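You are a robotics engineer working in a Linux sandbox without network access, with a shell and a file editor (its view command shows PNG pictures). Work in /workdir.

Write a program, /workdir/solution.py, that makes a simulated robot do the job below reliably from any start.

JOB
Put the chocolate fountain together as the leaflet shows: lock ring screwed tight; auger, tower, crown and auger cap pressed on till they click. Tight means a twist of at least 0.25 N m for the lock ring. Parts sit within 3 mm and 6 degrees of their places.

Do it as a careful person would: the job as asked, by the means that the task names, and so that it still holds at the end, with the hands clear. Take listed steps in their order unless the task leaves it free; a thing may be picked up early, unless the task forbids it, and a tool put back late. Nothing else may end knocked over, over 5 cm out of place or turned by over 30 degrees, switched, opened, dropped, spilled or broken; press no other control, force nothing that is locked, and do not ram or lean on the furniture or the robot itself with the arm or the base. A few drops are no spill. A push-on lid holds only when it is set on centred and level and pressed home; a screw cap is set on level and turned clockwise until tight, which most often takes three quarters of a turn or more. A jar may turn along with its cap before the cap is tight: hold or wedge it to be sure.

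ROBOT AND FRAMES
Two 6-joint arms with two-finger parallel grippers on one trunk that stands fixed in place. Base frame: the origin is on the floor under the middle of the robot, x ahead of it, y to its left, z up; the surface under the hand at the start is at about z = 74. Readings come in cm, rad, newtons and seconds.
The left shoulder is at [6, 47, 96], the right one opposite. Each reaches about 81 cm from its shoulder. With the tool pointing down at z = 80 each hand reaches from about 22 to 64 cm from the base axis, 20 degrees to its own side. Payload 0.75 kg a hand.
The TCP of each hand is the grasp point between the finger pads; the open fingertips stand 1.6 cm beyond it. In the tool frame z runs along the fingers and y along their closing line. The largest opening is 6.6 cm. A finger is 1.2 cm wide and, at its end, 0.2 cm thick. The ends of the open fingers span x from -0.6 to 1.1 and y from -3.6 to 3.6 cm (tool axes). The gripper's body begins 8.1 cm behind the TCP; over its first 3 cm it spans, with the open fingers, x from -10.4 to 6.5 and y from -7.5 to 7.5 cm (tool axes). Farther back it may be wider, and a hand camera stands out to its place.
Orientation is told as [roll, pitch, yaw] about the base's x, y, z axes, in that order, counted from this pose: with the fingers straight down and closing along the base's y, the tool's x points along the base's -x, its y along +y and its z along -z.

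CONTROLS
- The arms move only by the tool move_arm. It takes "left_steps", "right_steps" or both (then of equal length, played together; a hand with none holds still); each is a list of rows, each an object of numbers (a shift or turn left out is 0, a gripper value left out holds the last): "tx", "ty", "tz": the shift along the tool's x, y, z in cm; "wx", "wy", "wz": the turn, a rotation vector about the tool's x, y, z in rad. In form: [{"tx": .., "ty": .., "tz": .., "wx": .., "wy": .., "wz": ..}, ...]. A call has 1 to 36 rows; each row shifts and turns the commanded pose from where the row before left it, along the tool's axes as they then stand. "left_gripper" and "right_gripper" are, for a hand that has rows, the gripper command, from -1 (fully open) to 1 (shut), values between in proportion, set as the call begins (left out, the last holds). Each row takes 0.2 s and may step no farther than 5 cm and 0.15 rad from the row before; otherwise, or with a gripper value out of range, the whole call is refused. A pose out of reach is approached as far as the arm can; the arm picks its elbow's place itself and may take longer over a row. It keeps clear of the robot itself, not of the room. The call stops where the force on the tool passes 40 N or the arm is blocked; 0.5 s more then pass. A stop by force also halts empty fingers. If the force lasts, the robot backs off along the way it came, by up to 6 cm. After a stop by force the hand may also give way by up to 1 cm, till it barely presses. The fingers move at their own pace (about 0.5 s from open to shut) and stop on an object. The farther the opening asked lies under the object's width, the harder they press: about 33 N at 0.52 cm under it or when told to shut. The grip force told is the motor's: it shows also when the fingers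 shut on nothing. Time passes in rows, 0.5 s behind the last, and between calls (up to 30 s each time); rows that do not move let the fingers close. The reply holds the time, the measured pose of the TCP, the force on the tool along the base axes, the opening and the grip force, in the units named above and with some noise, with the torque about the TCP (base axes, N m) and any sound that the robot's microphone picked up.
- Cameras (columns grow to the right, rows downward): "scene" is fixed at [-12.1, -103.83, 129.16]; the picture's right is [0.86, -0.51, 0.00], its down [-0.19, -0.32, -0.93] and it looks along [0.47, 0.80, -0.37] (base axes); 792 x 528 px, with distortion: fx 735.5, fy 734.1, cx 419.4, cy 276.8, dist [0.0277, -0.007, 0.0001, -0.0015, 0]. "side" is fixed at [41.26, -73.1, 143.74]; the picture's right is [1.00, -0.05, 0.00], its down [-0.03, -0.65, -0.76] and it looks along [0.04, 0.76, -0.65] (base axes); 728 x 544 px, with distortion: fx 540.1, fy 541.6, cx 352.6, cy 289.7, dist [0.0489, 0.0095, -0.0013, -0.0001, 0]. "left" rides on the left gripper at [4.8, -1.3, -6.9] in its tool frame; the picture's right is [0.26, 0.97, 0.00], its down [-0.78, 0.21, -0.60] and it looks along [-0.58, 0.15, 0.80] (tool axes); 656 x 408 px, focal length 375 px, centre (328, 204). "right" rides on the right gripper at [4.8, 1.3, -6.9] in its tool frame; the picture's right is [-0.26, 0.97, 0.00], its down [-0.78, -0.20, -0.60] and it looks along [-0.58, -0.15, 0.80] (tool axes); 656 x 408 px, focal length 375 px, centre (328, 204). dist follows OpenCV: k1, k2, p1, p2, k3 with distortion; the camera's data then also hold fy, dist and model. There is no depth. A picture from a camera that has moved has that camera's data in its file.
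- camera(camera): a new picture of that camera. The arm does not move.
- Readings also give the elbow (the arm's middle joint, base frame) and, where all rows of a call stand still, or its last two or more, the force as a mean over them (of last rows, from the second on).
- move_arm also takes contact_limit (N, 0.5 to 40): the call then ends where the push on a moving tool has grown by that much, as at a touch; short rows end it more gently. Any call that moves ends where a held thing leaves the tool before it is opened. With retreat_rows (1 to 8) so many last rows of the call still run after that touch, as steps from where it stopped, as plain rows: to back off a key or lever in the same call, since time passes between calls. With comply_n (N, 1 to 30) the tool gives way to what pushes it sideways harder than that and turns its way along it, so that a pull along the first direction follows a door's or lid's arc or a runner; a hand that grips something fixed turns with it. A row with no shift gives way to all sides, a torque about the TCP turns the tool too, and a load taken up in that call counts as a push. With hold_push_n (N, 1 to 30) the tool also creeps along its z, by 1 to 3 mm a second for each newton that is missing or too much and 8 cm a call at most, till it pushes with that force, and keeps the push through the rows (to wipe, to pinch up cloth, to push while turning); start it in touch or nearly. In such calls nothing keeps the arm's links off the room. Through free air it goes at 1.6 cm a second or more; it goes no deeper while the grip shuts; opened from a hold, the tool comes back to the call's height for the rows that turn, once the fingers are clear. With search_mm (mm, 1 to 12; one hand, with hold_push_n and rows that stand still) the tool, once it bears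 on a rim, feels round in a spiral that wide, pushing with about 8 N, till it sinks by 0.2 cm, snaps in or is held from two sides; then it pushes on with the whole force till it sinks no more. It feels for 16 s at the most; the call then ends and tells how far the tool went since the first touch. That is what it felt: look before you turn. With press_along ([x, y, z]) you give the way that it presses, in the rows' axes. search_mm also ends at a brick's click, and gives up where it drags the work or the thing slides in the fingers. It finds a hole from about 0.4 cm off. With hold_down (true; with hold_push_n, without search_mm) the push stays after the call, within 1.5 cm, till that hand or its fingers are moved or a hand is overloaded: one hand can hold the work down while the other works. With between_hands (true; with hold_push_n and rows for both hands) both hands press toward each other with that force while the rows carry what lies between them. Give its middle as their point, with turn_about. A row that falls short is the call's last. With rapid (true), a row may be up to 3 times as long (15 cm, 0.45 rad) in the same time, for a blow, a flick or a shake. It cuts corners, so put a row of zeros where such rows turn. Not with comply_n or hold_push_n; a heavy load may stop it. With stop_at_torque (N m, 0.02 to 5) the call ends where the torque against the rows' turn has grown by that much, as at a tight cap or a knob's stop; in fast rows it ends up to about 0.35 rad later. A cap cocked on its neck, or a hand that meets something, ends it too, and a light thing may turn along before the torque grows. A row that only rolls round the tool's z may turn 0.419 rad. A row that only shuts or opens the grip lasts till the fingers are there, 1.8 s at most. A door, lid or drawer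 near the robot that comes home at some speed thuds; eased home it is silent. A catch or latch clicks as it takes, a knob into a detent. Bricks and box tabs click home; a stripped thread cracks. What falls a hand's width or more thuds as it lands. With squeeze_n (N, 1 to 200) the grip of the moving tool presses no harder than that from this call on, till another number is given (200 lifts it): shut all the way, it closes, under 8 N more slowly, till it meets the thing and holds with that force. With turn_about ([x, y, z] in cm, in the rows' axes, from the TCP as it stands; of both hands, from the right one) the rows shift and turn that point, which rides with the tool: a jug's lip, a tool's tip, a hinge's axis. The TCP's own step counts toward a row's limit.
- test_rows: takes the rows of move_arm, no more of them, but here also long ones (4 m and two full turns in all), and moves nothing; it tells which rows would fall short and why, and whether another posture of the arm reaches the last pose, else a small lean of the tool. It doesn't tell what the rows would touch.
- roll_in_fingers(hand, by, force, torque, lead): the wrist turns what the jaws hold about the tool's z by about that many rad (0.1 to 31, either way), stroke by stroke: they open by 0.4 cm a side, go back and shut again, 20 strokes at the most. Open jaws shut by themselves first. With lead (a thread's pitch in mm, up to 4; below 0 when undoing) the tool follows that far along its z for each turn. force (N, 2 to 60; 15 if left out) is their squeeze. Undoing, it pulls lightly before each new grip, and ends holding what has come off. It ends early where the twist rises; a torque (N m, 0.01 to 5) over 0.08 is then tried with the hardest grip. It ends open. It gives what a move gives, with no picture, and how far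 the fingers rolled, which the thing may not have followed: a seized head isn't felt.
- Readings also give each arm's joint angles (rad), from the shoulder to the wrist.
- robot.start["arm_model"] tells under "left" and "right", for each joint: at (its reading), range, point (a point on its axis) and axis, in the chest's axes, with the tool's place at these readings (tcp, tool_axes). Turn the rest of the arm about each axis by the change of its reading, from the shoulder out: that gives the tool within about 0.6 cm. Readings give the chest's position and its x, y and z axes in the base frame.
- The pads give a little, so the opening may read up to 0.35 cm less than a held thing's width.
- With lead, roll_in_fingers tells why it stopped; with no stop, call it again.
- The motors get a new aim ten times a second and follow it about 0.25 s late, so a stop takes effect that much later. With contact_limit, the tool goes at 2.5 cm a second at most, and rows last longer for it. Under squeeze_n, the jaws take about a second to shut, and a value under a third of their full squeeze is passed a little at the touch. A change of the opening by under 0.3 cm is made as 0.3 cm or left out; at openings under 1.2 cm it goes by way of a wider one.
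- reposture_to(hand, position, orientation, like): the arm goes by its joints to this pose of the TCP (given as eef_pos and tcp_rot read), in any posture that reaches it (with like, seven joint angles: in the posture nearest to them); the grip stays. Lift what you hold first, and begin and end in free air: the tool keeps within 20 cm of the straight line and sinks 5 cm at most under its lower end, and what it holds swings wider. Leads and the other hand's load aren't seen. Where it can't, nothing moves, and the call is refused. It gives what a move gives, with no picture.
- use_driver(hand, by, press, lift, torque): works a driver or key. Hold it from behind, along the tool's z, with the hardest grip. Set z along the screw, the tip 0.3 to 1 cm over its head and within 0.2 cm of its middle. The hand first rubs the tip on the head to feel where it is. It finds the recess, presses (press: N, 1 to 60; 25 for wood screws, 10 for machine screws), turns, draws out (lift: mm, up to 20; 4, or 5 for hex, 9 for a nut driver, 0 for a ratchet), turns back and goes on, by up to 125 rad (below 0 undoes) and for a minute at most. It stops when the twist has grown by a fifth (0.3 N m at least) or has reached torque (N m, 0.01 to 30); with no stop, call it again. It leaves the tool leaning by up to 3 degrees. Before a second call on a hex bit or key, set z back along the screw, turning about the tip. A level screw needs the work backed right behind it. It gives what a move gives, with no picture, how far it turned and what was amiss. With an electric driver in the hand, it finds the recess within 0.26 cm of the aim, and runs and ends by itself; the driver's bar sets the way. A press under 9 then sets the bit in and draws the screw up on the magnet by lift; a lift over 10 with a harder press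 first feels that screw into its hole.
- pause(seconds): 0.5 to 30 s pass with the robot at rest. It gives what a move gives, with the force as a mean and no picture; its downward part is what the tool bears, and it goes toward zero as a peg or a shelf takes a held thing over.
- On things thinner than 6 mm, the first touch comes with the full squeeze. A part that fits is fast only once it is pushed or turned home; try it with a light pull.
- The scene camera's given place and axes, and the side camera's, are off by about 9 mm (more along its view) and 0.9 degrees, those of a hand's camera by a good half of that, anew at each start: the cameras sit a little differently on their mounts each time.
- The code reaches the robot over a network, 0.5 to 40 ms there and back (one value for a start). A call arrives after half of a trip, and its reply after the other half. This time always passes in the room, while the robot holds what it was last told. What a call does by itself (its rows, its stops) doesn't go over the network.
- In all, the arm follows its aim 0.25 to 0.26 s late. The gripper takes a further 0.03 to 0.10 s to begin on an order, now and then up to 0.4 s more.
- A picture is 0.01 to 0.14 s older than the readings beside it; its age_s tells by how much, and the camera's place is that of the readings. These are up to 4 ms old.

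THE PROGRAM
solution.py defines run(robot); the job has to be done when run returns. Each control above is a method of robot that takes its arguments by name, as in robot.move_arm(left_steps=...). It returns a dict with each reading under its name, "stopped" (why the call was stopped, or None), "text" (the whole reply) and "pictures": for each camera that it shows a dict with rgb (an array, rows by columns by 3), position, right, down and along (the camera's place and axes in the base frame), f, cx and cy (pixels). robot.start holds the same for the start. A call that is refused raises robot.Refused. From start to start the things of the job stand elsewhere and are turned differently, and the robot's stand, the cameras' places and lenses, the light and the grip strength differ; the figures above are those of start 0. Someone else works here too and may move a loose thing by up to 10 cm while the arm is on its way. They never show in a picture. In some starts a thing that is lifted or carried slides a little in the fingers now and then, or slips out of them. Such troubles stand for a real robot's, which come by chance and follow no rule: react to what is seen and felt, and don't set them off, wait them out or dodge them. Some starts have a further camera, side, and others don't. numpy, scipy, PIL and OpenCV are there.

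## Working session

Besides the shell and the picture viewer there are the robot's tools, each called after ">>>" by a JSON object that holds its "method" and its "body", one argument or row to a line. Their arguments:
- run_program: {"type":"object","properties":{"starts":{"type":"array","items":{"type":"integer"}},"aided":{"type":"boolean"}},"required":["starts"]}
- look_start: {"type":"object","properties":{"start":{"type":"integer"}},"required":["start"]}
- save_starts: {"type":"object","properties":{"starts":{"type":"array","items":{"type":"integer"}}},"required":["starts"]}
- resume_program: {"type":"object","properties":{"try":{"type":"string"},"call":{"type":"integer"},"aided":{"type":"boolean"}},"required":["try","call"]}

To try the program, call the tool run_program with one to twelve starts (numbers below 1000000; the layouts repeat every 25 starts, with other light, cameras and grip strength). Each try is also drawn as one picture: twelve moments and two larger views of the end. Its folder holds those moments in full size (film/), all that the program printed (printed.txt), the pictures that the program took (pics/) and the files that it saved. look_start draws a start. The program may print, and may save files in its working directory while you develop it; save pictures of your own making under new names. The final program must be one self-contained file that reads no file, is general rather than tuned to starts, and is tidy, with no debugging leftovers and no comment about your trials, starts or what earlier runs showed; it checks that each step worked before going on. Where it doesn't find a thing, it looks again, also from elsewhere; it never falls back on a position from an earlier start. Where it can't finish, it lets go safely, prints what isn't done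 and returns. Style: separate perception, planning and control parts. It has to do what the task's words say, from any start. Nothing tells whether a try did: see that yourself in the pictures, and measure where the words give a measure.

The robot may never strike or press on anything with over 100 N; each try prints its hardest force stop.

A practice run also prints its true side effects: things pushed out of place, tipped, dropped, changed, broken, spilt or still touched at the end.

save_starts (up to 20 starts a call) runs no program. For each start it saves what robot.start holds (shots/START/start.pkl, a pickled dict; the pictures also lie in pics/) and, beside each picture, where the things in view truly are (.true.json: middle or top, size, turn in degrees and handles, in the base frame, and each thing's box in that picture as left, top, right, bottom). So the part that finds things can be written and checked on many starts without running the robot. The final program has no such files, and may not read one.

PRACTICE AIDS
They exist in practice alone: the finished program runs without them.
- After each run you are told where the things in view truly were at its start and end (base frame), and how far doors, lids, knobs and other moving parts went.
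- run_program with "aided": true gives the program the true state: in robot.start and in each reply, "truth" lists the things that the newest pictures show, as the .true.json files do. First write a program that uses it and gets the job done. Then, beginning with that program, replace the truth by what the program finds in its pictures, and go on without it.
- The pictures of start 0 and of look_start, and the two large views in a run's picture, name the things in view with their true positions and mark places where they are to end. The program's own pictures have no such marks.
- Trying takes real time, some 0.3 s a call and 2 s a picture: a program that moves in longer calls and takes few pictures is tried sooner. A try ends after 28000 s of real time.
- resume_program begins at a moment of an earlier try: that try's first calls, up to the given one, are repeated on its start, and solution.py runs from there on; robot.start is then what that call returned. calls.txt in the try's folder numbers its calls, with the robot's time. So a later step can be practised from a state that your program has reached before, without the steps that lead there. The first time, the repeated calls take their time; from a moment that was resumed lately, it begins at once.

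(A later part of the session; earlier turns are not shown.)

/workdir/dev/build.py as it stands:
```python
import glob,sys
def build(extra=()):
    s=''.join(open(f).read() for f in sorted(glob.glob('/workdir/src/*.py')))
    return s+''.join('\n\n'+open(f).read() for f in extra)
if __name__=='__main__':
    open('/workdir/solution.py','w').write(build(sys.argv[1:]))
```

```bash
cd /workdir; sed -n 330,750p src/2_perception.py
```

```text
    def sight(self, hand, name):
        """A part's pose in a hand camera's frame, and its derivative by the state."""
        camera, pose = self.camera(hand), self.pose(name)
        back = camera[:3, :3].T
        convert = np.block([[back, -back @ skew(pose[:3, 3])], [np.zeros((3, 3)), back]])
        return inverse(camera) @ pose, convert @ (self._twists(name) - self._twists(hand))

    def absorb(self, hand, name, fit, loose, disturbance):
        """Takes a fit in. If it shows a disturbance, first widens the spread of the loose part that has moved."""
        ray, depth = unit(fit.pose[:3, 3]), norm(fit.pose[:3, 3])
        floor = np.diag([0.008] * 3 + [0.002] * 3) ** 2
        floor[:3, :3] += np.outer(ray, ray) * (0.002 * depth) ** 2
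        soften = np.linalg.inv(np.eye(6) + fit.information @ floor)
        information, pull = soften @ fit.information, soften @ fit.pull

        def linearise():
            pose, slopes = self.sight(hand, name)
            return np.r_[pose[:3, 3] - fit.pose[:3, 3], skew(fit.pose[:3, 2]) @ pose[:3, 2]], slopes

        def surprise(spread):
            blend, force = np.eye(6) + information @ spread, pull - information @ error
            return np.linalg.slogdet(blend)[1] - force @ spread @ np.linalg.solve(blend, force)

        error, slopes = linearise()
        spread, own = slopes @ self.covariance @ slopes.T, slopes[:, self.slots[loose]]
        disturbed = surprise(spread) > surprise(spread + own @ disturbance @ own.T) + 8
        if disturbed:
            self.loosen(loose, disturbance)
        before = self.state.copy()
        for _ in range(3):
            error, slopes = linearise()
            gain = self.covariance @ slopes.T
            gain = gain @ np.linalg.inv(np.eye(6) + information @ slopes @ gain)
            self.state = before + gain @ (pull - information @ (error - slopes @ (self.state - before)))
        self.covariance -= gain @ information @ slopes @ self.covariance
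        self.covariance = (self.covariance + self.covariance.T) / 2
        return disturbed


class Terrain:
    """Upper bounds on the height of whatever else stands about, carved out by sights of bare table."""

    CORNER, CELLS, LEVELS = np.array([-10.0, -80.0, TABLE]), (105, 160), 50
    DECK_EDGE, DECK_HEIGHT, NEAR_EDGE = 21.5, 9.5, 28

    def __init__(self):
        self.cells = np.moveaxis(np.indices(self.CELLS), 0, 2) + self.CORNER[:2]
        self.heights = np.full(self.CELLS, float(self.LEVELS))
        x, y = np.moveaxis(self.cells, 2, 0)
        self.heights[(x < self.NEAR_EDGE) & (abs(y) < 61)] = 0
        self.deck = (x < self.DECK_EDGE) * self.DECK_HEIGHT
        self.field = None

    def carve(self, camera, bare):
        bare = cv2.erode(bare.astype(np.uint8), np.ones((3, 3), np.uint8)) > 0
        for level in (0, 1, 2, 3, 4, 5, 6, 8, 10, 13, 16, 20, 24):
            higher = self.heights > level
            points = apply(inverse(camera), np.c_[self.cells[higher], np.full(higher.sum(), TABLE + level)])
            free = lookup(bare, pixels(points)) & (points[:, 2] > 1)
            self.heights[higher] = np.where(free, level, self.heights[higher])
        self.field = None

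    def clear_around(self, points, reach=3, height=0):
        """Takes it that nothing within a reach of some points stands higher than a height."""
        near = cKDTree(points[:, :2]).query(self.cells, distance_upper_bound=reach)[0] < reach
        self.heights[near], self.field = np.minimum(self.heights[near], height), None

    def distance(self, points):
        if self.field is None:
            heights = self.heights.copy()
            for i in range(1, len(heights)):  # the leaflet leans away from the robot
                heights[i] = np.minimum(heights[i], heights[i - 1] + 2.5)
            heights = np.maximum(grey_opening(grey_closing(heights, 4), 3), self.deck)
            self.field = distance_transform_edt(np.arange(1, self.LEVELS + 1) > heights[..., None])
        index = np.clip(np.round(points - self.CORNER), 0, np.array(self.field.shape) - 1).astype(int)
        return self.field[tuple(index.T)]


@dataclass
class View:
    """A hand camera's picture with the readings that go with it."""
    hand: str
    image: Image
    joints: dict
    widths: dict


def spread_of(shift, turn):
    return np.diag(np.r_[np.broadcast_to(shift, 3), np.broadcast_to(turn, 3)] ** 2.0)


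def spacing_for(name, pose):
    """How far apart to sample a part's edges at a pose in the camera's frame."""
    return max(norm(apply(pose, SHAPES[name].middle)), 6) * (3 + SHAPES[name].radius / 2) / FOCAL


def resting_poses(name, toppled):
    """The ways in which a part may lie on the table, at the table's origin."""
    shape = SHAPES[name]
    lying = {"tower": (96 * DEG, 2.2), "auger": (np.pi / 2, 0.95)}.get(name, (np.pi / 2, shape.radius))
    standing = [frame(Z * TABLE)]
    turned_over = [frame(Z * (TABLE + shape.height), DOWNWARD)]
    on_side = [frame(Z * (TABLE + lying[1]), rotation(yaw * Z) @ rotation(lying[0] * Y)) @ frame(-shape.middle)
               for yaw in np.arange(0, 360, 10 if shape.height > 10 else 30) * DEG]
    if shape.height > 10 and name != "base":
        return on_side + standing * (name == "tower" and toppled)
    if toppled and name in ("auger cap", "crown"):
        return standing + turned_over + on_side
    return standing


class Scene:
    """Keeps the model and the terrain up to date from pictures."""

    GOOD, SURE = 0.55, 0.72

    def __init__(self, chains):
        self.model, self.terrain = Model(chains), Terrain()
        self.doubtful, self.fixed = set(), []

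    def trusted(self):
        """The parts whose places are not in doubt."""
        return [name for name, parent in self.model.parents.items() if not {name, parent} & self.doubtful]

    def robot_solids(self, hand, width):
        tool, places = self.model.arm(hand, self.model.joints[hand])
        forearm = frame(places[4], rotation_onto(Z, unit(places[2] - places[4])))
        return ([apply(tool, solid) for solid in fingers(width) + GRIPPER]
                + [apply(forearm, slab((-3.2, 3.2), (-3.2, 3.2), (-2, 32)))])

    def unblocked(self, view):
        """The pixels that neither hand covers."""
        into_camera = inverse(self.model.camera(view.hand))
        own = [apply(self.model.tool(view.hand), solid) for solid in fingers(view.widths[view.hand])]
        mask = np.zeros(PICTURE, np.uint8)
        for solid in own + self.robot_solids(OTHER[view.hand], view.widths[OTHER[view.hand]]):
            near, far = apply(into_camera, solid)
            points = np.vstack([near + u * (far - near) for u in np.linspace(0, 1, 21)])
            uv = np.clip(pixels(points[points[:, 2] > 0.8]), -5000, 5000)
            if len(uv) > 2:
                cv2.fillConvexPoly(mask, cv2.convexHull(np.round(uv).astype(np.int32)), 1)
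        mask[:2], mask[-2:], mask[:, :2], mask[:, -2:] = 1, 1, 1, 1
        return cv2.dilate(mask, np.ones((9, 9), np.uint8)) == 0

    def tracer(self, view, name, free):
        """A function that gives a part's visible edges at a pose in the camera's frame."""
        shape, into_camera = SHAPES[name], inverse(self.model.camera(view.hand))
        others = [(SHAPES[other], into_camera @ self.model.pose(other)) for other in self.trusted() if other != name]
        squash, holder = np.eye(4), self.model.parents.get(name)
        if name == "sealing ring" and holder in HANDS:
            across = self.model.local(name)[1, :3]
            squash[:3, :3] -= max(0.0, 0.98 - view.widths[holder] / (2 * shape.radius)) * np.outer(across, across)

        def trace(pose):
            pose = pose @ squash
            eye = np.linalg.inv(pose)[:3, 3]
            points, tangents = shape.contour(eye, spacing_for(name, pose))
            inside = apply(pose, points)
            keep = lookup(free, pixels(inside)) & (inside[:, 2] > 1)
            keep[keep] = ~shape.hides(points[keep], eye, 0.15)
            rays = unit(inside)
            for other, place in others:
                near = keep & (np.linalg.norm(rays @ skew(apply(place, other.middle)), axis=1) < other.size)
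                if near.any():
                    back = inverse(place)
                    keep[near] = ~other.hides(apply(back, inside[near]), back[:3, 3], 0.05)
            yield view.image, inside[keep], tangents[keep] @ pose[:3, :3].T
        return trace

    def outlook(self, hand, q, widths, names):
        """The shares of some parts' edges that a hand's camera would see at joint readings q."""
        joints = self.model.joints
        self.model.joints = {**joints, hand: q}
        view = View(hand, None, self.model.joints, widths)
        free, shares = self.unblocked(view), []
        for name in names:
            pose = inverse(self.model.camera(hand)) @ self.model.pose(name)
            whole = len(SHAPES[name].contour(inverse(pose)[:3, 3], spacing_for(name, pose))[0])
            shares.append(len(next(self.tracer(view, name, free)(pose))[1]) / whole)
        self.model.joints = joints
        return np.array(shares)

    def disturbance(self, name):
        """How a part may have moved unnoticed, in its parent's frame."""
        parent, local = self.model.parents[name], self.model.local(name)
        if parent in HANDS:
            return self.about_grip(local, spread_of((0.4, 0.05, 0.4), (0.03, 0.12, 0.03)))
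        if parent == "base":
            return spread_of((0.1, 0.1, 0.4), 0.04)
        return spread_of((0.4, 0.4, 0.01), (0.01, 0.01, 0.06) if abs(local[2, 2]) < 0.5 else
                         0.03 if name == "auger" else 0.002)

    @staticmethod
    def about_grip(local, spread):
        """A spread of shifts and turns about the fingertips, as one about the held part's origin."""
        lever = np.eye(6)
        lever[:3, 3:] = -skew(local[:3, 3] - Z)
        return lever @ spread @ lever.T

    def coloured(self, view, name, pose, free, unseen=1.0):
        """The shares of a part's unblocked pixels that are not table, and that have its colour."""
        uv = pixels(apply(pose, SHAPES[name].inside))
        uv = uv[lookup(free, uv)]
        if len(uv) < 4:
            return unseen, unseen
        colours = view.image.colours
        return 1 - lookup(colours["table"], uv).mean(), lookup(colours[SHAPES[name].colour], uv).mean()

    def track(self, view, name, free):
        """Fits a part where it is expected. Tells whether it is there, or None if it is out of sight."""
        model = self.model
        pose, slopes = model.sight(view.hand, name)
        loose = "base" if name in self.fixed else name
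        own, disturbance = slopes[:, model.slots[loose]], self.disturbance(loose)
        spread = slopes @ model.covariance @ slopes.T
        trace = self.tracer(view, name, free)
        if len(next(trace(pose))[1]) < 24:
            return None
        fits = [fit_part(SHAPES[name], trace, pose, spread + share * own @ disturbance @ own.T) for share in (0.02, 1)]
        fits = [fit for fit in fits if fit and fit.count >= 24]
        if not fits:
            return None
        fit = fits[-1] if fits[-1].quality > fits[0].quality + 0.08 else fits[0]
        self.report(view, name, fit)
        covered = self.coloured(view, name, fit.pose, free)[0]
        if fit.quality < (self.GOOD if covered > 0.5 else self.SURE):
            if covered < 0.2 and fit.quality < 0.4 and model.parents[name] is None and name != "auger":
                self.doubtful.add(name)
            return False
        model.absorb(view.hand, name, fit, loose, disturbance)
        return True

    def report(self, view, name, fit):
        pass

    def uncovered(self, view, name, free):
        """Those of some pixels that no other known part covers."""
        into_camera, known = inverse(self.model.camera(view.hand)), np.zeros(PICTURE, np.uint8)
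        for other in set(self.trusted()) - {name}:
            rim = apply(into_camera @ self.model.pose(other), SHAPES[other].hull)
            if rim[:, 2].min() > 1:
                cv2.fillConvexPoly(known, cv2.convexHull(np.round(pixels(rim)).astype(np.int32)), 1)
        return free & (known == 0)

    def patches(self, view, name, free, rests):
        """Where a part, resting in one of some ways, would fill a patch of its colour, as (score, pose)."""
        shape, colours, camera = SHAPES[name], view.image.colours, self.model.camera(view.hand)
        step = 0.4 if shape.size < 3.2 else 0.6
        spots = np.mgrid[24:85:step, -62:64:step, 0:1].reshape(3, -1).T
        spots = spots[np.linalg.norm(spots[:, :2] - camera[:2, 3], axis=1) < 1.5 * (camera[2, 3] - TABLE) + 5]
        free = self.uncovered(view, name, free)
        tinted = cv2.dilate(np.uint8(colours[shape.colour] & free), np.ones((7, 7), np.uint8)) > 0
        ground = colours["table"] | colours["glare"]
        moves, directions = np.float32(spots @ camera[:3, :3]), np.float32(circles([(1, 0)], 16)[:, :2])
        for rest in rests:
            inside, hull = (np.float32(apply(inverse(camera) @ rest, points)) for points in (shape.inside, shape.hull))
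            likely = np.flatnonzero(lookup(tinted, pixels(inside[::27] + moves[:, None])).any(1))
            few = pixels(inside[::7] + moves[likely, None])
            likely = likely[(lookup(tinted, few).mean(1) > 0.3) & (lookup(colours["table"], few).mean(1) < 0.6)]
            rim = np.float32(pixels(hull + moves[likely, None]))
            rim = np.take_along_axis(rim, (rim @ directions.T).argmax(1)[..., None], 1)
            seen = lookup(free, rim + 4 * directions)
            bare = (seen & lookup(ground, rim + 4 * directions)).sum(1) / (seen.sum(1) + 0.3 * (~seen).sum(1))
            sharp = (seen & lookup(view.image.busy, rim)).sum(1) / (seen.sum(1) + 0.1)
            likely, outlined = likely[bare > 0.5], (bare * (0.3 + 0.7 * sharp))[bare > 0.5]
            uv = pixels(inside + moves[likely, None])
            seen = lookup(free, uv)
            filled = (seen & ~lookup(colours["table"], uv)).sum(1) / (seen.sum(1) + 0.2 * (~seen).sum(1))
            score = filled * outlined * (lookup(colours[shape.colour], uv).sum(1) > 0.25 * seen.sum(1))
            yield from ((score[i], shifted(rest, spots[likely[i]])) for i in np.flatnonzero(score > 0.35))

    def candidates(self, view, name, free, rests):
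        """The best of those poses, a few at each of several places."""
        shape, best = SHAPES[name], []
        for score, pose in sorted(self.patches(view, name, free, rests), key=lambda item: -item[0]):
            rivals = [other for _, other in best if norm(apply(pose - other, shape.middle)) < 2 * shape.size]
            if len(rivals) < 4 and all(norm(apply(pose - other, shape.middle)) > 1.2 or pose[:3, 2] @ other[:3, 2] < 0.9
                                       for other in rivals):
                best.append((score, pose))
            if len(best) == 16:
                break
        end_for_end = frame(Z * shape.height, DOWNWARD)
        return best + [(score, pose @ end_for_end) for score, pose in best if name == "auger"]

    def spot(self, view, name, free, toppled=False):
        """A part's best fit anywhere on the table in a picture: (merit, resting pose, fit) or None."""
        camera, standing_auger = self.model.camera(view.hand), name == "auger" and not toppled
        turn = np.kron(np.eye(2), camera[:3, :3].T)
        found, sign = [], "block" if standing_auger else name
        for score, pose in self.candidates(view, sign, free, resting_poses(sign, toppled)):
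            pose = shifted(pose, Z * 0.5 * standing_auger)
            spread = spread_of(0.6, (0.03, 0.03, 0.1 if abs(pose[2, 2]) < 0.5 else 0.03))
            trace = self.tracer(view, name, free)
            fit = fit_part(SHAPES[name], trace, inverse(camera) @ pose, turn @ spread @ turn.T)
            if fit and fit.count >= 22:
                whole = len(SHAPES[name].contour(inverse(fit.pose)[:3, 3], spacing_for(name, fit.pose))[0])
                if fit.quality > 0.65 and fit.count > (0.15 if standing_auger else 0.4) * whole:
                    found.append((fit.quality * score * min(1.0, 1.5 * fit.count / whole), pose, fit))
        return max(found, key=lambda item: item[0], default=None)

    def search_base(self, view):
        """Looks for the base by the basin that covers it, and enters it into the model."""
        model, free = self.model, self.unblocked(view)
        before, seat, spread = model.pose("base"), model.local("basin"), spread_of((1, 1, 0.01), 0.001)
        candidates = self.candidates(view, "basin", free, [frame(Z * TABLE) @ seat])
        self.doubtful.discard("base")
        for _, pose in candidates:
            model.place("base", None, pose @ inverse(seat), spread)
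            if self.track(view, "basin", free):
                return True
        model.place("base", None, before, spread)
        self.doubtful.add("base")
        return False

    def search_fountain(self, view, name, heights):
        """Looks for a fallen part on the fountain's axis and in the basin, and enters it into the model."""
        model, shape, free = self.model, SHAPES[name], self.unblocked(view)
        camera, base = model.camera(view.hand), model.pose("base")
        poses = [base @ frame(Z * height) for height in heights]
        if "basin" in self.fixed and shape.colour != "steel":
            floor = [base @ frame(axes=rotation(angle * Z)) @ frame([radius, 0, 6.6 + slope * 1.5], rotation(-slope * Y))
                     for angle in np.arange(36) * 10 * DEG for radius in np.arange(1.5 + shape.radius, 7.5, 0.7)
                     for slope in [np.clip((radius + shape.radius - 5.5) * 0.12, 0, 0.6)]]
            poses += sorted(floor, key=lambda pose: -self.coloured(view, name, inverse(camera) @ pose, free, 0.0)[1])[:6]
        turn, spread = np.kron(np.eye(2), camera[:3, :3].T), spread_of((0.4, 0.4, 0.4), (0.12, 0.12, 0.001))
        fits = [(fit_part(shape, self.tracer(view, name, free), inverse(camera) @ pose, turn @ spread @ turn.T), pose)
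                for pose in poses]
        fits = [(fit, pose) for fit, pose in fits if fit and fit.count >= 40 and fit.quality > 0.62
                and self.coloured(view, name, fit.pose, free)[1] > 0.4]
        if not fits:
            return False
        fit, pose = max(fits, key=lambda item: item[0].quality)
        self.report(view, name + " on fountain", fit)
        model.place(name, "base", pose, spread)
        model.absorb(view.hand, name, fit, name, np.zeros((6, 6)))
        self.doubtful.discard(name)
        return True

    def adopt(self, view, name, pose, fit):
        """Enters a spotted part into the model."""
        spread = (spread_of((5, 5, 0.3), (0.02, 0.02, 0.3)) if abs(pose[2, 2]) < 0.5 else
                  spread_of((5, 5, 0.02), 0.012 if name == "auger" else 0.001))
        self.model.place(name, None, pose, spread)
        self.model.absorb(view.hand, name, fit, name, np.zeros((6, 6)))
        self.doubtful.discard(name)
        self.move_block_along(name)

    def move_block_along(self, name):
        model = self.model
        if name == "auger" and model.parents[name] is None and model.pose(name)[2, 2] > 0.9:
            model.place("block", None, frame([*model.pose(name)[:2, 3], TABLE]), np.zeros((6, 6)))

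    def study(self, view, names=None):
        """Updates the model from a picture. Tells for the parts in sight whether they are there."""
        model = self.model
        model.moved_to(view.joints)
        free, verdicts = self.unblocked(view), {}
        for name in SHAPES:
            if (name in model.parents and name != "block" and (names is None or name in names)
                    and model.parents[name] not in self.doubtful):
                verdict = self.track(view, name, free)
                if verdict is not None:
                    verdicts[name] = verdict
                if verdict:
                    self.doubtful.discard(name)
                    self.move_block_along(name)
        return verdicts

    def search(self, views, name, toppled=False):
        """Looks for a part in all of some pictures, and enters its best sighting into the model."""
        sightings = []
        for view in views:
            self.model.moved_to(view.joints)
            found = self.spot(view, name, self.unblocked(view), toppled)
            if found:
                sightings.append((*found, view))
        if not sightings:
            return False
        merit, pose, fit, view = max(sightings, key=lambda item: item[0])
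        self.model.moved_to(view.joints)
        self.report(view, name + " spotted %.2f" % merit, fit)
        self.adopt(view, name, pose, fit)
        return True

    def take_stock(self, views):
        """Finds the parts in overview pictures, and calibrates the arms on them."""
        model = self.model
        for name in SHAPES:
            if name not in model.parents and name != "block" and self.search(views, name):
                for view in views:
                    self.study(view, [name])
        for hand in HANDS:
            model.reset(hand, np.diag(model.ARM ** 2))
        for name in model.parents:
            lying = abs(model.pose(name)[2, 2]) < 0.5
            model.reset(name, spread_of((2, 2, 0.3), 0.05) if lying else
                        spread_of((2, 2, 0.01), 0.012 if name == "auger" else 0.001))
        votes = [self.study(view) for view in views]
        for name in model.parents.keys() - {"block"}:
            if sum(vote.get(name) is True for vote in votes) <= sum(vote.get(name) is False for vote in votes) / 2:
                self.doubtful.add(name)
        for view in views:
            self.carve(view)
        for name in model.parents:
            self.terrain.clear_around(apply(model.pose(name), SHAPES[name].inside))

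    def lose(self, name):
        """Notes that a part has left the fingers."""
        self.model.place(name, None, frame([*self.model.pose(name)[:2, 3], TABLE]), spread_of(0.5, 0.02))
        self.doubtful.add(name)

    def fix(self, name, pose):
        """Notes that a part sits in its place on the fountain."""
        self.model.place(name, "base", pose, spread_of(0.05, 0.004))
        self.fixed.append(name)

    def carve(self, view):
        self.model.moved_to(view.joints)
        self.terrain.carve(self.model.camera(view.hand), view.image.colours["table"] & self.unblocked(view))
```

```bash
cd /workdir; cat src/4_control.py; cat dev/off.py dev/ed.py dev/rec.py dev/sum.sh dev/show.sh dev/resume.py
```

```text
# ======================================================================================
# Control
# ======================================================================================

class Rig:
    """The robot with its latest readings."""

    def __init__(self, robot):
        self.robot = robot
        self.chains = {hand: Chain(hand, robot.start) for hand in HANDS}
        self.scene = Scene(self.chains)
        self.model, self.clicks = self.scene.model, 0
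        self.note(robot.start)
        self.arms = {hand: Arm(self, hand) for hand in HANDS}

    def listen(self, reply):
        self.clicks += any(sound in reply.get("text", "").partition("heard")[2] for sound in ("click", "snap"))
        return reply

    def note(self, reply):
        self.reply = self.listen(reply)
        self.poses = {hand: frame(reply[hand + "_eef_pos"],
                                  Rotation.from_euler("xyz", reply[hand + "_tcp_rot"]).as_matrix() @ DOWNWARD)
                      for hand in HANDS}
        self.joints = {hand: self.chains[hand].refined(np.delete(reply[hand + "_joint angles"], 2), self.poses[hand])
                       for hand in HANDS}
        self.widths = {hand: reply[hand + "_width"] for hand in HANDS}
        self.model.moved_to(self.joints)

    def view(self, hand):
        picture = self.listen(self.robot.camera(camera=hand))["pictures"][hand]
        return View(hand, Image(picture["rgb"]), self.joints, self.widths)


class Arm:
    """One soft arm. A joint moves only once its aim leads it by enough to overcome its friction."""

    STIFFNESS = np.array([70.0, 230.0, 220.0, 10.0, 100.0, 8.0])
    FRICTION = np.array([0.23, 0.15, 0.26, 0.17, 0.13, 0.38]) * DEG
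    DROOP = np.array([(0, 0, 0), (0.89, 0.58, 0.27), (0, 0.58, 0.2), (0, 0, 0.5), (0, 0, 0.6), (0, 0, 0)]) * DEG / 30
    HARDEST = 33.0
    SCATTER = np.array([0.04, 0.08, 0.08, 0.04, 0.04, 0.05]) * DEG

    def __init__(self, rig, hand):
        self.rig, self.hand, self.chain, self.model = rig, hand, rig.chains[hand], rig.model
        self.aim, self.trim, self.dropped = rig.poses[hand], np.zeros(6), False

    @property
    def q(self):
        return self.rig.joints[self.hand]

    @property
    def width(self):
        return self.rig.widths[self.hand]

    @property
    def pose(self):
        return self.model.arm(self.hand, self.q)[0]

    def holds(self, width):
        """Whether the fingers still have something of a width between them."""
        return not self.dropped and self.width > width - 0.55

    @property
    def twist(self):
        """The torque against a clockwise turn about the vertical, as the wrist's roll feels it."""
        along = self.pose[:3, 2]
        return along @ self.rig.reply[self.hand + "_wrist_torque"] / along[2]

    def aim_for(self, q, heading=0.0, lead=0.0):
        """The aim that brings the joints to q from one side, against their sag and friction, with some lead."""
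        pose, places, axes = self.chain.forward(q)
        links = np.diff([places[0], places[2], places[4], pose[:3, 3]], axis=0)
        sag = (self.DROOP * (axes @ np.cross(links, Z).T)).sum(1)
        friction = self.FRICTION + 0.5 * abs(sag)
        return q + sag + self.trim + lead + friction * (np.tanh(2 * lead / friction) if heading is None else heading)

    def learn(self, miss, heading):
        """Trims the sag, which grows with a load, by how far the joints have missed their goal in free air."""
        self.trim = np.clip(0.95 * self.trim + 0.15 * miss * abs(heading) * [0, 1, 1, 0, 0, 0], -0.3 * DEG, 0.3 * DEG)

    def went_through(self, reply):
        """Takes a reply in, and tells whether the arm has followed its aim to the end."""
        self.rig.note(reply)
        self.dropped |= "left the tool" in reply["text"]
        if reply["stopped"] or "as far as the arm can" in reply["text"]:
            self.aim = self.rig.poses[self.hand]
            return False
        return True

    def send(self, aims, rest=0, **options):
        """Moves the aim through joint angles. Tells whether the arm went through with it."""
        rows = []
        for pose in (self.chain.forward(aim)[0] for aim in aims):
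            change = difference(pose, self.aim)
            count = int(max(norm(change[:3]) / 4.5, norm(change[3:]) / 0.14)) + 1
            for _ in range(count):
                row = np.r_[change[:3] @ self.aim[:3, :3], change[3:] @ self.aim[:3, :3]] / count
                rows.append(dict(zip(("tx", "ty", "tz", "wx", "wy", "wz"), row.tolist())))
                self.aim = nudged(self.aim, change / count)
        rows += [{}] * rest
        return all(self.went_through(self.rig.robot.move_arm(**{self.hand + "_steps": rows[first:first + 36]}, **options))
                   for first in range(0, len(rows), 36))

    def grip(self, opening):
        """Sets the fingers to an opening; at 0 they shut on what is there."""
        if opening and abs(opening - self.width) < 0.1:
            return
        order = float(np.clip(1 - 2 * opening / OPENING, -1, 1))
        self.send([], rest=1, **{self.hand + "_gripper": order})
        self.dropped = False

    def swing(self, q):
        """Goes by the joints through free air, in halves where the robot finds no way for the whole."""
        aim = np.clip(self.aim_for(q, np.clip((q - self.q) / DEG, -1, 1)), Chain.LOW + 0.01, Chain.HIGH - 0.01)
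        pose = self.chain.forward(aim)[0]
        angles = Rotation.from_matrix(pose[:3, :3] @ DOWNWARD).as_euler("xyz")
        try:
            reply = self.rig.robot.reposture_to(hand=self.hand, position=pose[:3, 3].tolist(),
                                                orientation=angles.tolist(), like=np.insert(aim, 2, 0).tolist())
        except self.rig.robot.Refused:
            return abs(q - self.q).max() > 15 * DEG and self.swing((self.q + q) / 2) and self.swing(q)
        self.aim = pose
        return self.went_through(reply)

    def follow(self, path, free=True, lead=0.0, **options):
        """Moves through joint angles, leading each joint that has to move by its friction."""
        headings = np.diff([self.q, *path], axis=0)
        headings = np.sign(headings) * (abs(headings) > 1e-6)
        done = self.send([self.aim_for(q, heading, lead) for q, heading in zip(path, headings)], **options)
        if done and free and path:
            self.learn(path[-1] - self.q, headings[-1])
        return done

    def go(self, path, **options):
        """Follows a path on which nothing should stop the arm."""
        if not self.follow(path, **options):
            raise Setback(f"the {self.hand} hand has lost its load" if self.dropped else
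                          f"the {self.hand} arm was stopped")

    def slide(self, rider, goal, pace=1.2, **options):
        """Takes a frame that rides on the tool straight to a goal."""
        path = self.model.line(self.hand, self.q, rider, goal, pace)
        if path is None:
            raise Setback("a straight move leaves the arm's reach")
        still = abs(path[-1] - self.q) < 0.04 * DEG
        self.go([np.where(still, self.q, q) for q in path], **options)

    def sweep(self, rider, goal):
        """Works a part that bears on a rim through the middle of its goal, and round about it."""
        toward = unit((goal[:3, 3] - (self.pose @ rider)[:3, 3]) * [1, 1, 0] + 1e-6)
        shifts = ([reach * toward for reach in np.arange(-0.1, 0.4, 0.08)]
                  + [rotation(angle * Z) @ toward * (0.4 - 0.025 * angle) for angle in np.arange(0.6, 13, 0.6)])
        path = [self.model.reach(self.hand, self.q, rider, shifted(goal, shift)) for shift in shifts]
        self.go([q for q in path if q is not None], free=False)

    def settle(self, rider, goal, across, along, turn=0.6 * DEG, tries=5):
        """Brings the rider onto the goal's z axis within tolerances, moving as few joints as will do."""
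        tolerance = np.array([across, across, along, turn, turn])
        for attempt in range(tries):
            error, slopes = self.model.miss(self.hand, self.q, rider, upright_on(goal, self.pose @ rider))
            error, slopes = error[:5] / tolerance, slopes[:5] / tolerance[:, None]
            if max(norm(error[:2]), abs(error[2]), norm(error[3:])) < 1 + 0.15 * attempt:
                return True
            scatter = np.linalg.norm(slopes, axis=0) * self.SCATTER
            choices = []
            for used in list(itertools.product((0, 1), repeat=6))[1:]:
                levers = slopes * used
                moves = np.linalg.solve(levers.T @ levers + 100 * np.eye(6), levers.T @ error)
                choices.append((norm(levers @ moves - error) ** 2 + (scatter ** 2 + 0.05) @ used
                                + 100 * moves @ moves, moves))
            self.go([self.q + min(choices, key=lambda choice: choice[0])[1]])
        return False

    def lead(self, force, point):
        """How far the joints' aims have to lead for a force (N, base axes) at a point of the tool."""
        return force @ self.model.levers(self.hand, point) / 100 / self.STIFFNESS

    def push(self, force, point, rows=4, toward=None):
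        """Bears on what the tool touches, and may draw the tool toward a nearby pose as well."""
        q = self.model.reach(self.hand, self.q, None, toward) if toward is not None else None
        lead = self.lead(force, point) + (0.0 if q is None else q - self.q)
        return self.blend(self.aim_for(self.q, None, lead), rows)

    def press(self, point):
        """Bears down on a point of the tool, harder at each yield, and keeps the tool from wandering off sideways."""
        start, offset, level = self.pose, np.zeros(6), np.array([1, 1, 0, 1, 1, 1])
        for force in (6, 11, 16, 20, 24, 27, 30, 33, 36):
            drift = difference(start, self.pose) * level
            offset += 0.6 * drift
            if (self.rig.reply[self.hand + "_contact_force"][2] > self.HARDEST
                    or not self.push(-Z * force, point, toward=nudged(self.pose, drift + offset))):
                return
            yield True

    def wrench(self, rider, goal):
        """Twists what the fingers hold clockwise while bearing down, so that the base stays. Gives the most twist."""
        self.push(-10 * Z, rider[:3, 3])
        start, height, most = self.q, self.pose[2, 3], 0.0
        for angle in range(2, 13, 2):
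            q = self.model.reach(self.hand, start, rider, spun(goal, -angle * DEG))
            lead = self.lead(-(9 + angle) * Z, rider[:3, 3])
            if q is None or not self.send([self.aim_for(q, None, lead)]):
                break
            most = max(most, (self.twist + self.rig.reply[self.hand + "_wrist_torque"][2]) / 2)
            if most > 0.55 or self.pose[2, 3] < height - 0.25:
                break
        self.blend(self.aim_for(self.q) + (self.chain.refined(self.q, self.aim) - self.q) * [0, 0, 0, 0, 0, 0.5], 3)
        return most

    def relax(self):
        """Takes the aim back to where the arm is, so that it bears on nothing."""
        return self.blend(self.aim_for(self.q), 3)

    def blend(self, aim, rows):
        last = self.chain.refined(self.q, self.aim)
        return self.send([last + (aim - last) * (k + 1) / rows for k in range(rows)])
"""offline job from a saved state"""
import sys,io,pickle,types
from build import build
mod=types.ModuleType('sol'); sys.modules['sol']=mod; G=mod.__dict__; G.update(OFFLINE=1,sys=sys)
exec(compile(build(['/workdir/dev/rec.py']),'sol','exec'),G)
globals().update({k:v for k,v in G.items() if not k.startswith('__')})
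def job_at(run,name):
    st=pickle.load(open(f'/workdir/runs/{run}/state_{name.replace(" ","_")}.pkl','rb')); st['job']={}; st['arms']={h:{} for h in HANDS}
    return revive(st,types.SimpleNamespace())
S={s.name:s for s in STEPS}
def sub(f,a,b):
    f={'B':'1_base','P':'2_perception','L':'3_planning','C':'4_control','J':'5_job'}.get(f,f); f=f if '/' in f else f'/workdir/src/{f}.py'
    s=open(f).read(); assert s.count(a)==1,(f,a,s.count(a)); open(f,'w').write(s.replace(a,b))
def between(f,a,b,new):
    f={'B':'1_base','P':'2_perception','L':'3_planning','C':'4_control','J':'5_job'}.get(f,f); f=f if '/' in f else f'/workdir/src/{f}.py'
    s=open(f).read(); assert s.count(a)==1,(f,a,s.count(a)); i=s.index(a); j=s.index(b,i) if b else len(s); open(f,'w').write(s[:i]+new+s[j:])
import pickle,time,traceback,os
np.set_printoptions(linewidth=220,suppress=True,precision=2,floatmode='fixed')
LOG=[]; OUT=open('log.txt','w') if 'OFFLINE' not in globals() else sys.stdout; NOW={}
def log(*a,**k): print(*a,file=OUT,**k); OUT.flush()
def fmt(v,n=2): return '('+' '.join('%.*f'%(n,x) for x in v)+')'
class Recorder:
    def __init__(s,robot): s.robot=robot; s.start=robot.start; s.Refused=robot.Refused; s.n=0; s.pics=0; LOG.append(('start',{},s.strip(robot.start)))
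    def strip(s,r): return {k:({c:{a:b for a,b in p.items() if a!='rgb'} for c,p in v.items()} if k=='pictures' else v) for k,v in r.items()}
    def __getattr__(s,name):
        f=getattr(s.robot,name)
        def g(**kw):
            try: r=f(**kw)
            except s.Refused as e: LOG.append((name,kw,str(e))); log('REFUSED',name,e); raise
            s.n+=1; LOG.append((name,kw,s.strip(r)))
            if name=='camera':
                log(f'  #{s.n} P{s.pics}',kw['camera'][0],end=' '); s.pics+=1
                if 'truth' in r: NOW['truth']=r['truth']
            else:
                NOW['t']=r['t']
                h=kw.get('hand') or ('left' if 'left_steps' in kw else 'right')
                extra=[l for l in r['text'].split('\n') if l.strip() and not l.startswith(('stops so far','t:','left_','right_','chest','left joints','right joints'))]
                log(f"  #{s.n} t={r['t']} {name[:4]} {h[0]}{len(kw.get(h+'_steps',[]))}",fmt(r[h+'_eef_pos']),'F'+fmt(r[h+'_contact_force'],0),'T%.2f'%r[h+'_wrist_torque'][2],'w',r[h+'_width'],r[h+'_finger_force'],*extra)
            return r
        return g
TN={'fountain base':'base','fountain basin':'basin','fountain tower':'tower','fountain crown':'crown','auger block':'block'}
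def true_rel(name):
    T={TN.get(t['name'],t['name']):t for t in NOW.get('truth',[])}
    if name in T and 'base' in T:
        c=np.array(T[name]['centre'])-T['base']['centre']+[0,0,5-SHAPES[name].height/2]
        return f" TRUE{fmt(c,1)} tilt {T[name]['tilt']} yaw {T[name]['yaw']} baseyaw {T['base']['yaw']}"
    return ''
def rel(job,name):
    m=job.model; p,b=m.pose(name),m.pose('base')
    return f"{name} mid{fmt(apply(p,SHAPES[name].middle)-b[:3,3]-SHAPES[name].middle)} foot{fmt((p[:3,3]-b[:3,3])[:2])} lean{fmt(np.degrees(p[:2,2]),1)}"+true_rel(name)
def wrap(cls,name,before=None,after=None):
    f=getattr(cls,name)
    def g(s,*a,**k):
        if before: before(s,*a,**k)
        r=f(s,*a,**k)
        if after: after(s,r,*a,**k)
        return r
    setattr(cls,name,g)
Scene.report=lambda s,v,n,f: log(f'{n}:{f.quality:.2f}/{f.count}',end=' ')
wrap(Scene,'study',after=lambda s,r,*a,**k: log('NOT '+str([n for n in r if not r[n]]) if not all(r.values()) else ''))
wrap(Model,'absorb',after=lambda s,r,*a,**k: r and log('(disturbed)',end=' '))
for _c,_n in [(Job,n) for n in ('take','bring','thread','press','press_from_above','screw','let_go','mount','set_down','recover','put_down','withdraw')]+[(Scout,n) for n in ('watch','survey','find')]+[(Arm,'sweep')]:
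    wrap(_c,_n,before=lambda s,*a,_n=_n,**k: log('==',_n,*[x.name if isinstance(x,Step) else x for x in a if isinstance(x,(Step,str,float))]))
wrap(Job,'check',after=lambda s,r,step: log('    >',rel(s,step.name)))
wrap(Job,'reach_for',after=lambda s,w,*a,**k: log('    took',(w:=s.grasp).hand,'tilt %.0f cost %.1f'%(np.degrees(w.tilt),w.cost)))
wrap(Arm,'wrench',after=lambda s,r,*a: log('    WRENCH',r))
wrap(Scene,'fix',before=lambda s,n,p: log('** FIXED',n,fmt(difference(s.model.pose(n),p)*[1,1,1,57,57,57]),true_rel(n),'t',NOW.get('t')))
_print=print
def print(*a,**k):
    _print(*a,**k)
    if 'file' not in k: log('** SAID',*a)
wrap(Arm,'learn',before=lambda s,miss,heading: log('      miss',fmt(np.degrees(miss)),fmt(heading,0)) if NOW.get('v') else None)
def _settled(s,r,rider,goal,*a,**k):
    e=s.model.miss(s.hand,s.q,rider,upright_on(goal,s.pose@rider))[0]; log('    settled',r,fmt(e[:3]),fmt(np.degrees(e[3:5]),1),'q',fmt(np.degrees(s.q),0))
wrap(Arm,'settle',after=_settled)
MOVES=[]
def _spy(name):
    f=getattr(Arm,name)
    def g(s,path,*a,**k):
        q0,b,w=s.q,s.trim,0; r=f(s,path,*a,**k); p=path if name=='follow' else [path]
        if len(p): MOVES.append(dict(kind=name,h=s.hand,q0=q0,path=np.array(p),bias=b,band=w,q=s.q,free=k.get('free',True),done=r,load=s.model.held(s.hand)))
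        return r
    setattr(Arm,name,g)
_spy('follow'); _spy('swing')
def recorded(main):
    def run(robot):
        t=time.process_time()
        try: main(Recorder(robot))
        except Exception: log(''.join(l+'\n' for l in traceback.format_exc().split('\n') if l.strip(' ~^') and ', in g' not in l and 'r=f(' not in l)); print(traceback.format_exc()[-100:])
        log('cpu',time.process_time()-t)
        if 'OFFLINE' not in globals(): pickle.dump(LOG,open('log.pkl','wb')); pickle.dump(list(SNAPS.values()),open('models.pkl','wb'))
    return run
def snapshot(job,tag):
    m=job.model
    st=dict(model={k:getattr(m,k) for k in ('mounts','state','covariance','parents','anchors','joints')},heights=np.float16(job.scene.terrain.heights),
        scene={k:v for k,v in vars(job.scene).items() if isinstance(v,(set,list))},
        arms={h:{k:v for k,v in vars(a).items() if isinstance(v,(np.ndarray,float,int,bool,type(None)))} for h,a in job.arms.items()},
        reply={k:v for k,v in job.rig.reply.items() if k not in('pictures','truth')},start={k:v for k,v in LOG[0][2].items() if k not in('pictures','truth')},
        job={k:v for k,v in vars(job).items() if isinstance(v,(set,list,float,int))})
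    f='state_%s.pkl'%tag.replace(' ','_')
    if 'OFFLINE' not in globals() and not os.path.exists(f): pickle.dump(st,open(f,'wb'))
wrap(Job,'accomplish',before=lambda s,step,*a: snapshot(s,step.name))
def revive(st,robot):
    robot.start=st['start']; job=_init(robot)
    job.rig.note(st['reply']); vars(job.model).update(st['model']); job.scene.terrain.heights=st['heights'].astype(float); vars(job.scene).update(st['scene']); vars(job).update(st['job'])
    for h,a in job.arms.items(): vars(a).update(st['arms'][h])
    return job
_init=Job
def restore(blob,first):
    import base64,zlib
    st=pickle.loads(zlib.decompress(base64.b64decode(blob)))
    def make(robot): LOG[0]=('start',{},st['start']); return revive(st,robot)
    Scout.survey=lambda s: None
    f=Job.accomplish; names=[s.name for s in STEPS]
    Job.accomplish=lambda s,step,*a: f(s,step,*a) if names.index(step.name)>=names.index(first) else True
    globals()['Job']=make
run=recorded(run)
SNAPS={}
def _snap(s,view,names=None):
    m=s.model; p=sum(n=='camera' for n,k,r in LOG)-1
    SNAPS.setdefault(p,dict(p=p,hand=view.hand,names=names,joints=view.joints,widths=view.widths,doubtful=set(s.doubtful),fixed=list(s.fixed),model=dict(mounts=dict(m.mounts),state=m.state.copy(),covariance=np.float32(m.covariance),parents=dict(m.parents),anchors=dict(m.anchors),joints=dict(m.joints))))
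wrap(Scene,'study',before=_snap)
#!/bin/bash
# sum.sh RUN...: the outline of runs
for r in "$@"; do echo "--- $r"; grep -E "^\*\*|WRENCH|took|== (sweep|find|put_down)|stopped|thud|crack|Error|snap|== press " /workdir/runs/$r/log.txt | grep -v "stopped.*torque" | sed 's/^ *//; s/\*\* //' | awk '
/^took/{t=t" "substr($2,1,1)$4"/"$6; next} /sweep/{t=t"S"; next} /^== press/{next} /WRENCH/{t=t" W"substr($2,1,4); next}
/heard: snap/{for(i=1;i<=NF;i++) if($i~/^F\(/) t=t" snap("$(i+2); next}
/^FIXED/{printf "%s%s:%s | ", $2, ($3=="cap"?"cap":""), t; t=""; next} {printf "\n   %s ", substr($0,1,120)}'; echo; done
#!/bin/bash
# show.sh RUN from-pattern [to-pattern]: the log without pictures and small moves
sed -n "/$2/,/${3:-^cpu}/p" /workdir/runs/$1/log.txt | grep -v "^  #[0-9]* t=[0-9.]* move [lr]1 .*[0-9]$" | grep -v "^  #[0-9]* P.*[0-9] $" | cut -c1-${W:-150}
import sys,pickle,base64,zlib,re
from build import build
run,name=sys.argv[1:3]; b=open(f'/workdir/runs/{run}/state_{name.replace(" ","_")}.pkl','rb').read(); t=pickle.loads(b)['reply']['t']
s=build(['/workdir/dev/rec.py']+sys.argv[3:])+f'\nrestore({base64.b64encode(zlib.compress(b))!r},{name!r})\n'
open('/workdir/solution.py','w').write(s)
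print(t,[l for l in open(f'/workdir/runs/{run}/calls.txt') if abs(float(re.findall(r'[\d.]+(?= s)',l)[0])-t)<.6] if 0 else '')
for l in open(f'/workdir/runs/{run}/calls.txt'):
    m=re.search(r'(\d+\.\d+)',l)
    if m and abs(float(m.group(1))-t)<0.9: print(l.rstrip()[:100])
```

```bash
cd /workdir; ls shots runs | tr '\n' ' '; echo; cat runs/026_start13/printed.txt; cd dev; ./show.sh 026_start13 "== mount lock ring" "== bring lock ring" | head -80; cat tools.py
```

```text
runs: 003_start0 004_start0 005_start0 005_start2 005_start25 006_start0 007_start0 008_start0 008_start1 008_start10 008_start11 008_start13 008_start2 008_start3 008_start4 008_start5 008_start6 008_start7 008_start8 009_start0 009_start1 009_start2 009_start3 010_start0 011_start0 012_start0 013_start0 014_start0 015_start0 016_start0 017_start0 018_start0 019_start0 020_start0 021_start1 021_start2 021_start3 021_start4 022_start1 022_start2 022_start3 022_start4 023_start1 023_start2 023_start3 023_start4 024_start1 024_start5 024_start6 024_start7 024_start8 025_start10 025_start11 025_start6 025_start7 025_start8 025_start9 026_start10 026_start12 026_start13 026_start14 026_start6 026_start7 026_start8 026_start9  shots: 0 1 10 11 12 13 14 2 3 4 5 6 7 8 9 
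lock ring: the lock ring is not where it was
auger: the auger is not where it was
The fountain is put together.
== mount lock ring
== take lock ring
  #127 t=139.7 repo r0 (28.01 -39.93 105.32) F(1 0 -4) T0.01 w 6.6 0.1
  #129 t=141.8 repo l0 (43.60 3.73 95.94) F(-0 0 -4) T-0.03 w 6.42 0.0
  #130 t=143.3 repo l0 (68.86 34.63 88.41) F(-12 2 0) T-0.03 w 6.42 0.1
  #131 t=144.1 repo l0 (68.69 33.97 82.28) F(2 2 3) T-0.07 w 6.42 0.1
  #132 P61 l lock ring:0.80/178 (disturbed) 
  #133 t=145.6 move l4 (69.84 33.56 78.78) F(-12 3 3) T-0.06 w 6.42 0.0
  #134 P62 l lock ring:0.00/285 NOT ['lock ring']
** SAID lock ring: the lock ring is not where it was
== recover lock ring
== mount lock ring
== find lock ring
  #136 t=148.2 repo l0 (59.11 36.04 99.78) F(6 -0 -1) T-0.07 w 6.42 0.1
  #137 P63 l 
lock ring spotted 0.93:0.97/90   #138 t=149.2 move l1 (59.10 36.04 99.78) F(7 -0 -0) T-0.11 w 6.42 0.0
  #139 t=150.8 repo l0 (60.90 46.51 89.42) F(10 -1 -1) T0.05 w 6.42 0.1
== take lock ring
  #142 t=153.4 repo l0 (70.14 41.72 81.83) F(-10 2 2) T-0.01 w 6.42 0.0
  #144 t=154.8 move l4 (71.98 41.80 78.60) F(-11 1 1) T-0.01 w 6.42 0.1
  #145 P66 l lock ring:0.85/285 (disturbed) 
  #147 t=156.8 move l3 (72.93 41.88 76.43) F(-13 1 3) T0.02 w 6.42 0.0
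    settled True (0.03 -0.03 -0.02) (0.1 0.2) q (5 61 53 -3 34 9)
    took left tilt 30 cost 1.6
== bring lock ring
import sys; sys.path.insert(0,'/workdir/dev')
from build import build
exec(compile(build(),'/workdir/dev/_sol.py','exec')); open('/workdir/dev/_sol.py','w').write(build())
import pickle,time
np.set_printoptions(linewidth=200,suppress=True,precision=2)
TN={'fountain base':'base','fountain basin':'basin','fountain tower':'tower','fountain crown':'crown','auger block':'block'}
def truths(truth):
    w={}
    for t in truth:
        n=TN.get(t['name'],t['name'])
        if n in SHAPES:
            y,ti=np.radians([t['yaw'],t['tilt']]); a=np.array([np.cos(y)*np.sin(ti),np.sin(y)*np.sin(ti),np.cos(ti)])
            w[n]=frame(np.array(t['centre'])-a*t['size'][2]/2,rotation_onto(Z,a))
    return w
def rpose(r,h): return frame(r[h+'_eef_pos'],Rotation.from_euler('xyz',r[h+'_tcp_rot']).as_matrix()@DOWNWARD)
def rq(chains,r): return {h:chains[h].refined(np.delete(r[h+'_joint angles'],2),rpose(r,h)) for h in HANDS}
def overlay(scene,view,rgb,scale=1):
    im=cv2.resize(np.ascontiguousarray(rgb[...,::-1]),None,fx=scale,fy=scale,interpolation=cv2.INTER_CUBIC); free=scene.unblocked(view)
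    m=cv2.resize(np.uint8(~free),None,fx=scale,fy=scale,interpolation=0)>0; im[m]=im[m]*[1,.8,.8]+[0,0,25]
    for n in scene.model.parents:
        if n=='block': continue
        pts=next(scene.tracer(view,n,free)(scene.model.sight(view.hand,n)[0]))[1]
        for u,v in pixels(pts): cv2.circle(im,(int(round((u+.5)*scale-.5)),int(round((v+.5)*scale-.5))),1 if scale>1 else 0,(255,0,255),-1)
    return im[::-1,::-1].copy()
def grid(ims,cols,out='/workdir/dev/v.png',scale=1):
    ims=[cv2.resize(i,None,fx=scale,fy=scale,interpolation=cv2.INTER_AREA) for i in ims]
    while len(ims)%cols: ims.append(ims[0]*0)
    cv2.imwrite(out,np.vstack([np.hstack(ims[i:i+cols]) for i in range(0,len(ims),cols)]))
def classes(rgb):
    c=Image(rgb).colours; im=np.zeros_like(rgb)+np.uint8([90,0,90])
    for k,col in(('steel',(200,200,200)),('black',(0,0,0)),('table',(0,160,0)),('maroon',(0,0,120)),('gold',(0,200,255)),('red',(0,0,255))): im[c[k]]=col
    return im[::-1,::-1].copy()
import glob,json,os
def load(run):
    L=pickle.load(open(f'/workdir/runs/{run}/log.pkl','rb'))
    files=sorted(glob.glob(f'/workdir/runs/{run}/pics/*.png'),key=lambda f:int(os.path.basename(f).split('_')[0]))
    first=[f for f in files if os.path.basename(f).startswith('000_')]; files=[f for f in files if f not in first]
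    files=files[len(files)-sum(n=='camera' and not isinstance(r,str) for n,k,r in L):]
    for name,kw,r in L:
        if name=='start':
            for c,p in r.get('pictures',{}).items():
                if c in HANDS: p['file']=f'/workdir/runs/{run}/pics/000_{c}.png'
        if name=='camera' and not isinstance(r,str) and files: r['pictures'][kw['camera']]['file']=files.pop(0)
    return L
def rgb_of(p): return cv2.imread(p['file'])[...,::-1].copy()
class Replay:
    """serves the recorded replies in order"""
    class Refused(Exception): pass
    class End(BaseException): pass
    def __init__(s,run,until=10**9):
        s.L=load(run); s.i=0; s.p=-1; s.until=until; s.start=s.fill(s.L[0][2])
    def fill(s,r):
        r=dict(r); r['pictures']={c:dict(p,rgb=rgb_of(p)) if 'file' in p else p for c,p in r.get('pictures',{}).items()}; return r
    def __getattr__(s,name):
        def g(**kw):
            s.i+=1
            if s.i>=len(s.L) or s.i>s.until: raise s.End()
            n,k,r=s.L[s.i]
            if n!=name: print('replay differs at',s.i,n,name); raise s.End()
            if isinstance(r,str): raise s.Refused(r)
            s.p+=name=='camera'
            return s.fill(r)
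        return g
def true_start(run):
    k=int(run.split('start')[1])%25; t=[]
    for f in glob.glob(f'/workdir/shots/{k}/**/*.true.json',recursive=True):
        j=json.load(open(f)); t+=j if isinstance(j,list) else j['things']
    return truths(t)

class Run:
    """model snapshots and pictures of a run"""
    def __init__(s,run):
        s.L=load(run); s.cams=[r for n,k,r in s.L if n=='camera']; s.snaps={x['p']:x for x in pickle.load(open(f'/workdir/runs/{run}/models.pkl','rb'))}
        s.chains={h:Chain(h,s.L[0][2]) for h in HANDS}
    def scene(s,p):
        import copy
        sc=Scene(s.chains); vars(sc.model).update(copy.deepcopy(s.snaps[p]['model'])); sc.doubtful=set(s.snaps[p]['doubtful']); sc.fixed=s.snaps[p].get('fixed',[]); sc.model.covariance=sc.model.covariance.astype(float)
        sc.report=lambda v,n,f: print(f'{n}:{f.quality:.2f}/{f.count}',end=' '); return sc
    def rgb(s,p): return rgb_of(s.cams[p]['pictures'][s.snaps[p]['hand']])
    def view(s,p): x=s.snaps[p]; return View(x['hand'],Image(s.rgb(p)),x['joints'],x['widths'])
    def truth(s,p): return truths(s.cams[p].get('truth',[]))
def crop(sc,view,rgb,point,half,scale):
    u,v=pixels(apply(inverse(sc.model.camera(view.hand)),point)); u,v=int(655-u),int(407-v); im=np.pad(overlay(sc,view,rgb,scale),((600,600),(600,600),(0,0)))
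    raw=np.pad(cv2.resize(np.ascontiguousarray(rgb[::-1,::-1,::-1]),None,fx=scale,fy=scale,interpolation=cv2.INTER_CUBIC),((600,600),(600,600),(0,0)))
    f=lambda a: a[600+(v-half[1])*scale:600+(v+half[1])*scale,600+(u-half[0])*scale:600+(u+half[0])*scale]
    return f(raw),f(im)
def scatter(x,y,c,title,size=250):
    im=np.full((size,size,3),255,np.uint8); lx,hx,ly,hy=min(x.min(),0),max(x.max(),0),min(y.min(),0),max(y.max(),0)
    f=lambda a,b:(int(10+(a-lx)/(hx-lx+1e-9)*(size-20)),int(size-10-(b-ly)/(hy-ly+1e-9)*(size-40)))
    cv2.line(im,f(lx,0),f(hx,0),(200,200,200)); cv2.line(im,f(0,ly),f(0,hy),(200,200,200))
    for a,b,k in zip(x,y,c): cv2.circle(im,f(a,b),2,(0,0,255) if k>.1 else (255,0,0) if k<-.1 else (120,120,120),-1)
    cv2.putText(im,f'{title} x{lx:.1f}..{hx:.1f} y{ly:.2f}..{hy:.2f}',(2,14),0,.42,(0,0,0)); return im
class StateRun(Run):
    """pictures of a run with the model as it was at the start of a step"""
    def __init__(s,run,step):
        s.L=load(run); s.chains={h:Chain(h,s.L[0][2]) for h in HANDS}; s.cams=[]; s.snaps={}; last=s.L[0][2]
        st=pickle.load(open(f'/workdir/runs/{run}/state_{step.replace(" ","_")}.pkl','rb'))
        for n,k,r in s.L:
            if isinstance(r,str): continue
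            if n=='camera':
                s.snaps[len(s.cams)]=dict(hand=k['camera'],joints=rq(s.chains,last),widths={h:last[h+'_width'] for h in HANDS},model=st['model'],doubtful=st['scene']['doubtful'],fixed=st['scene']['fixed']); s.cams.append(r)
            else: last=r
```

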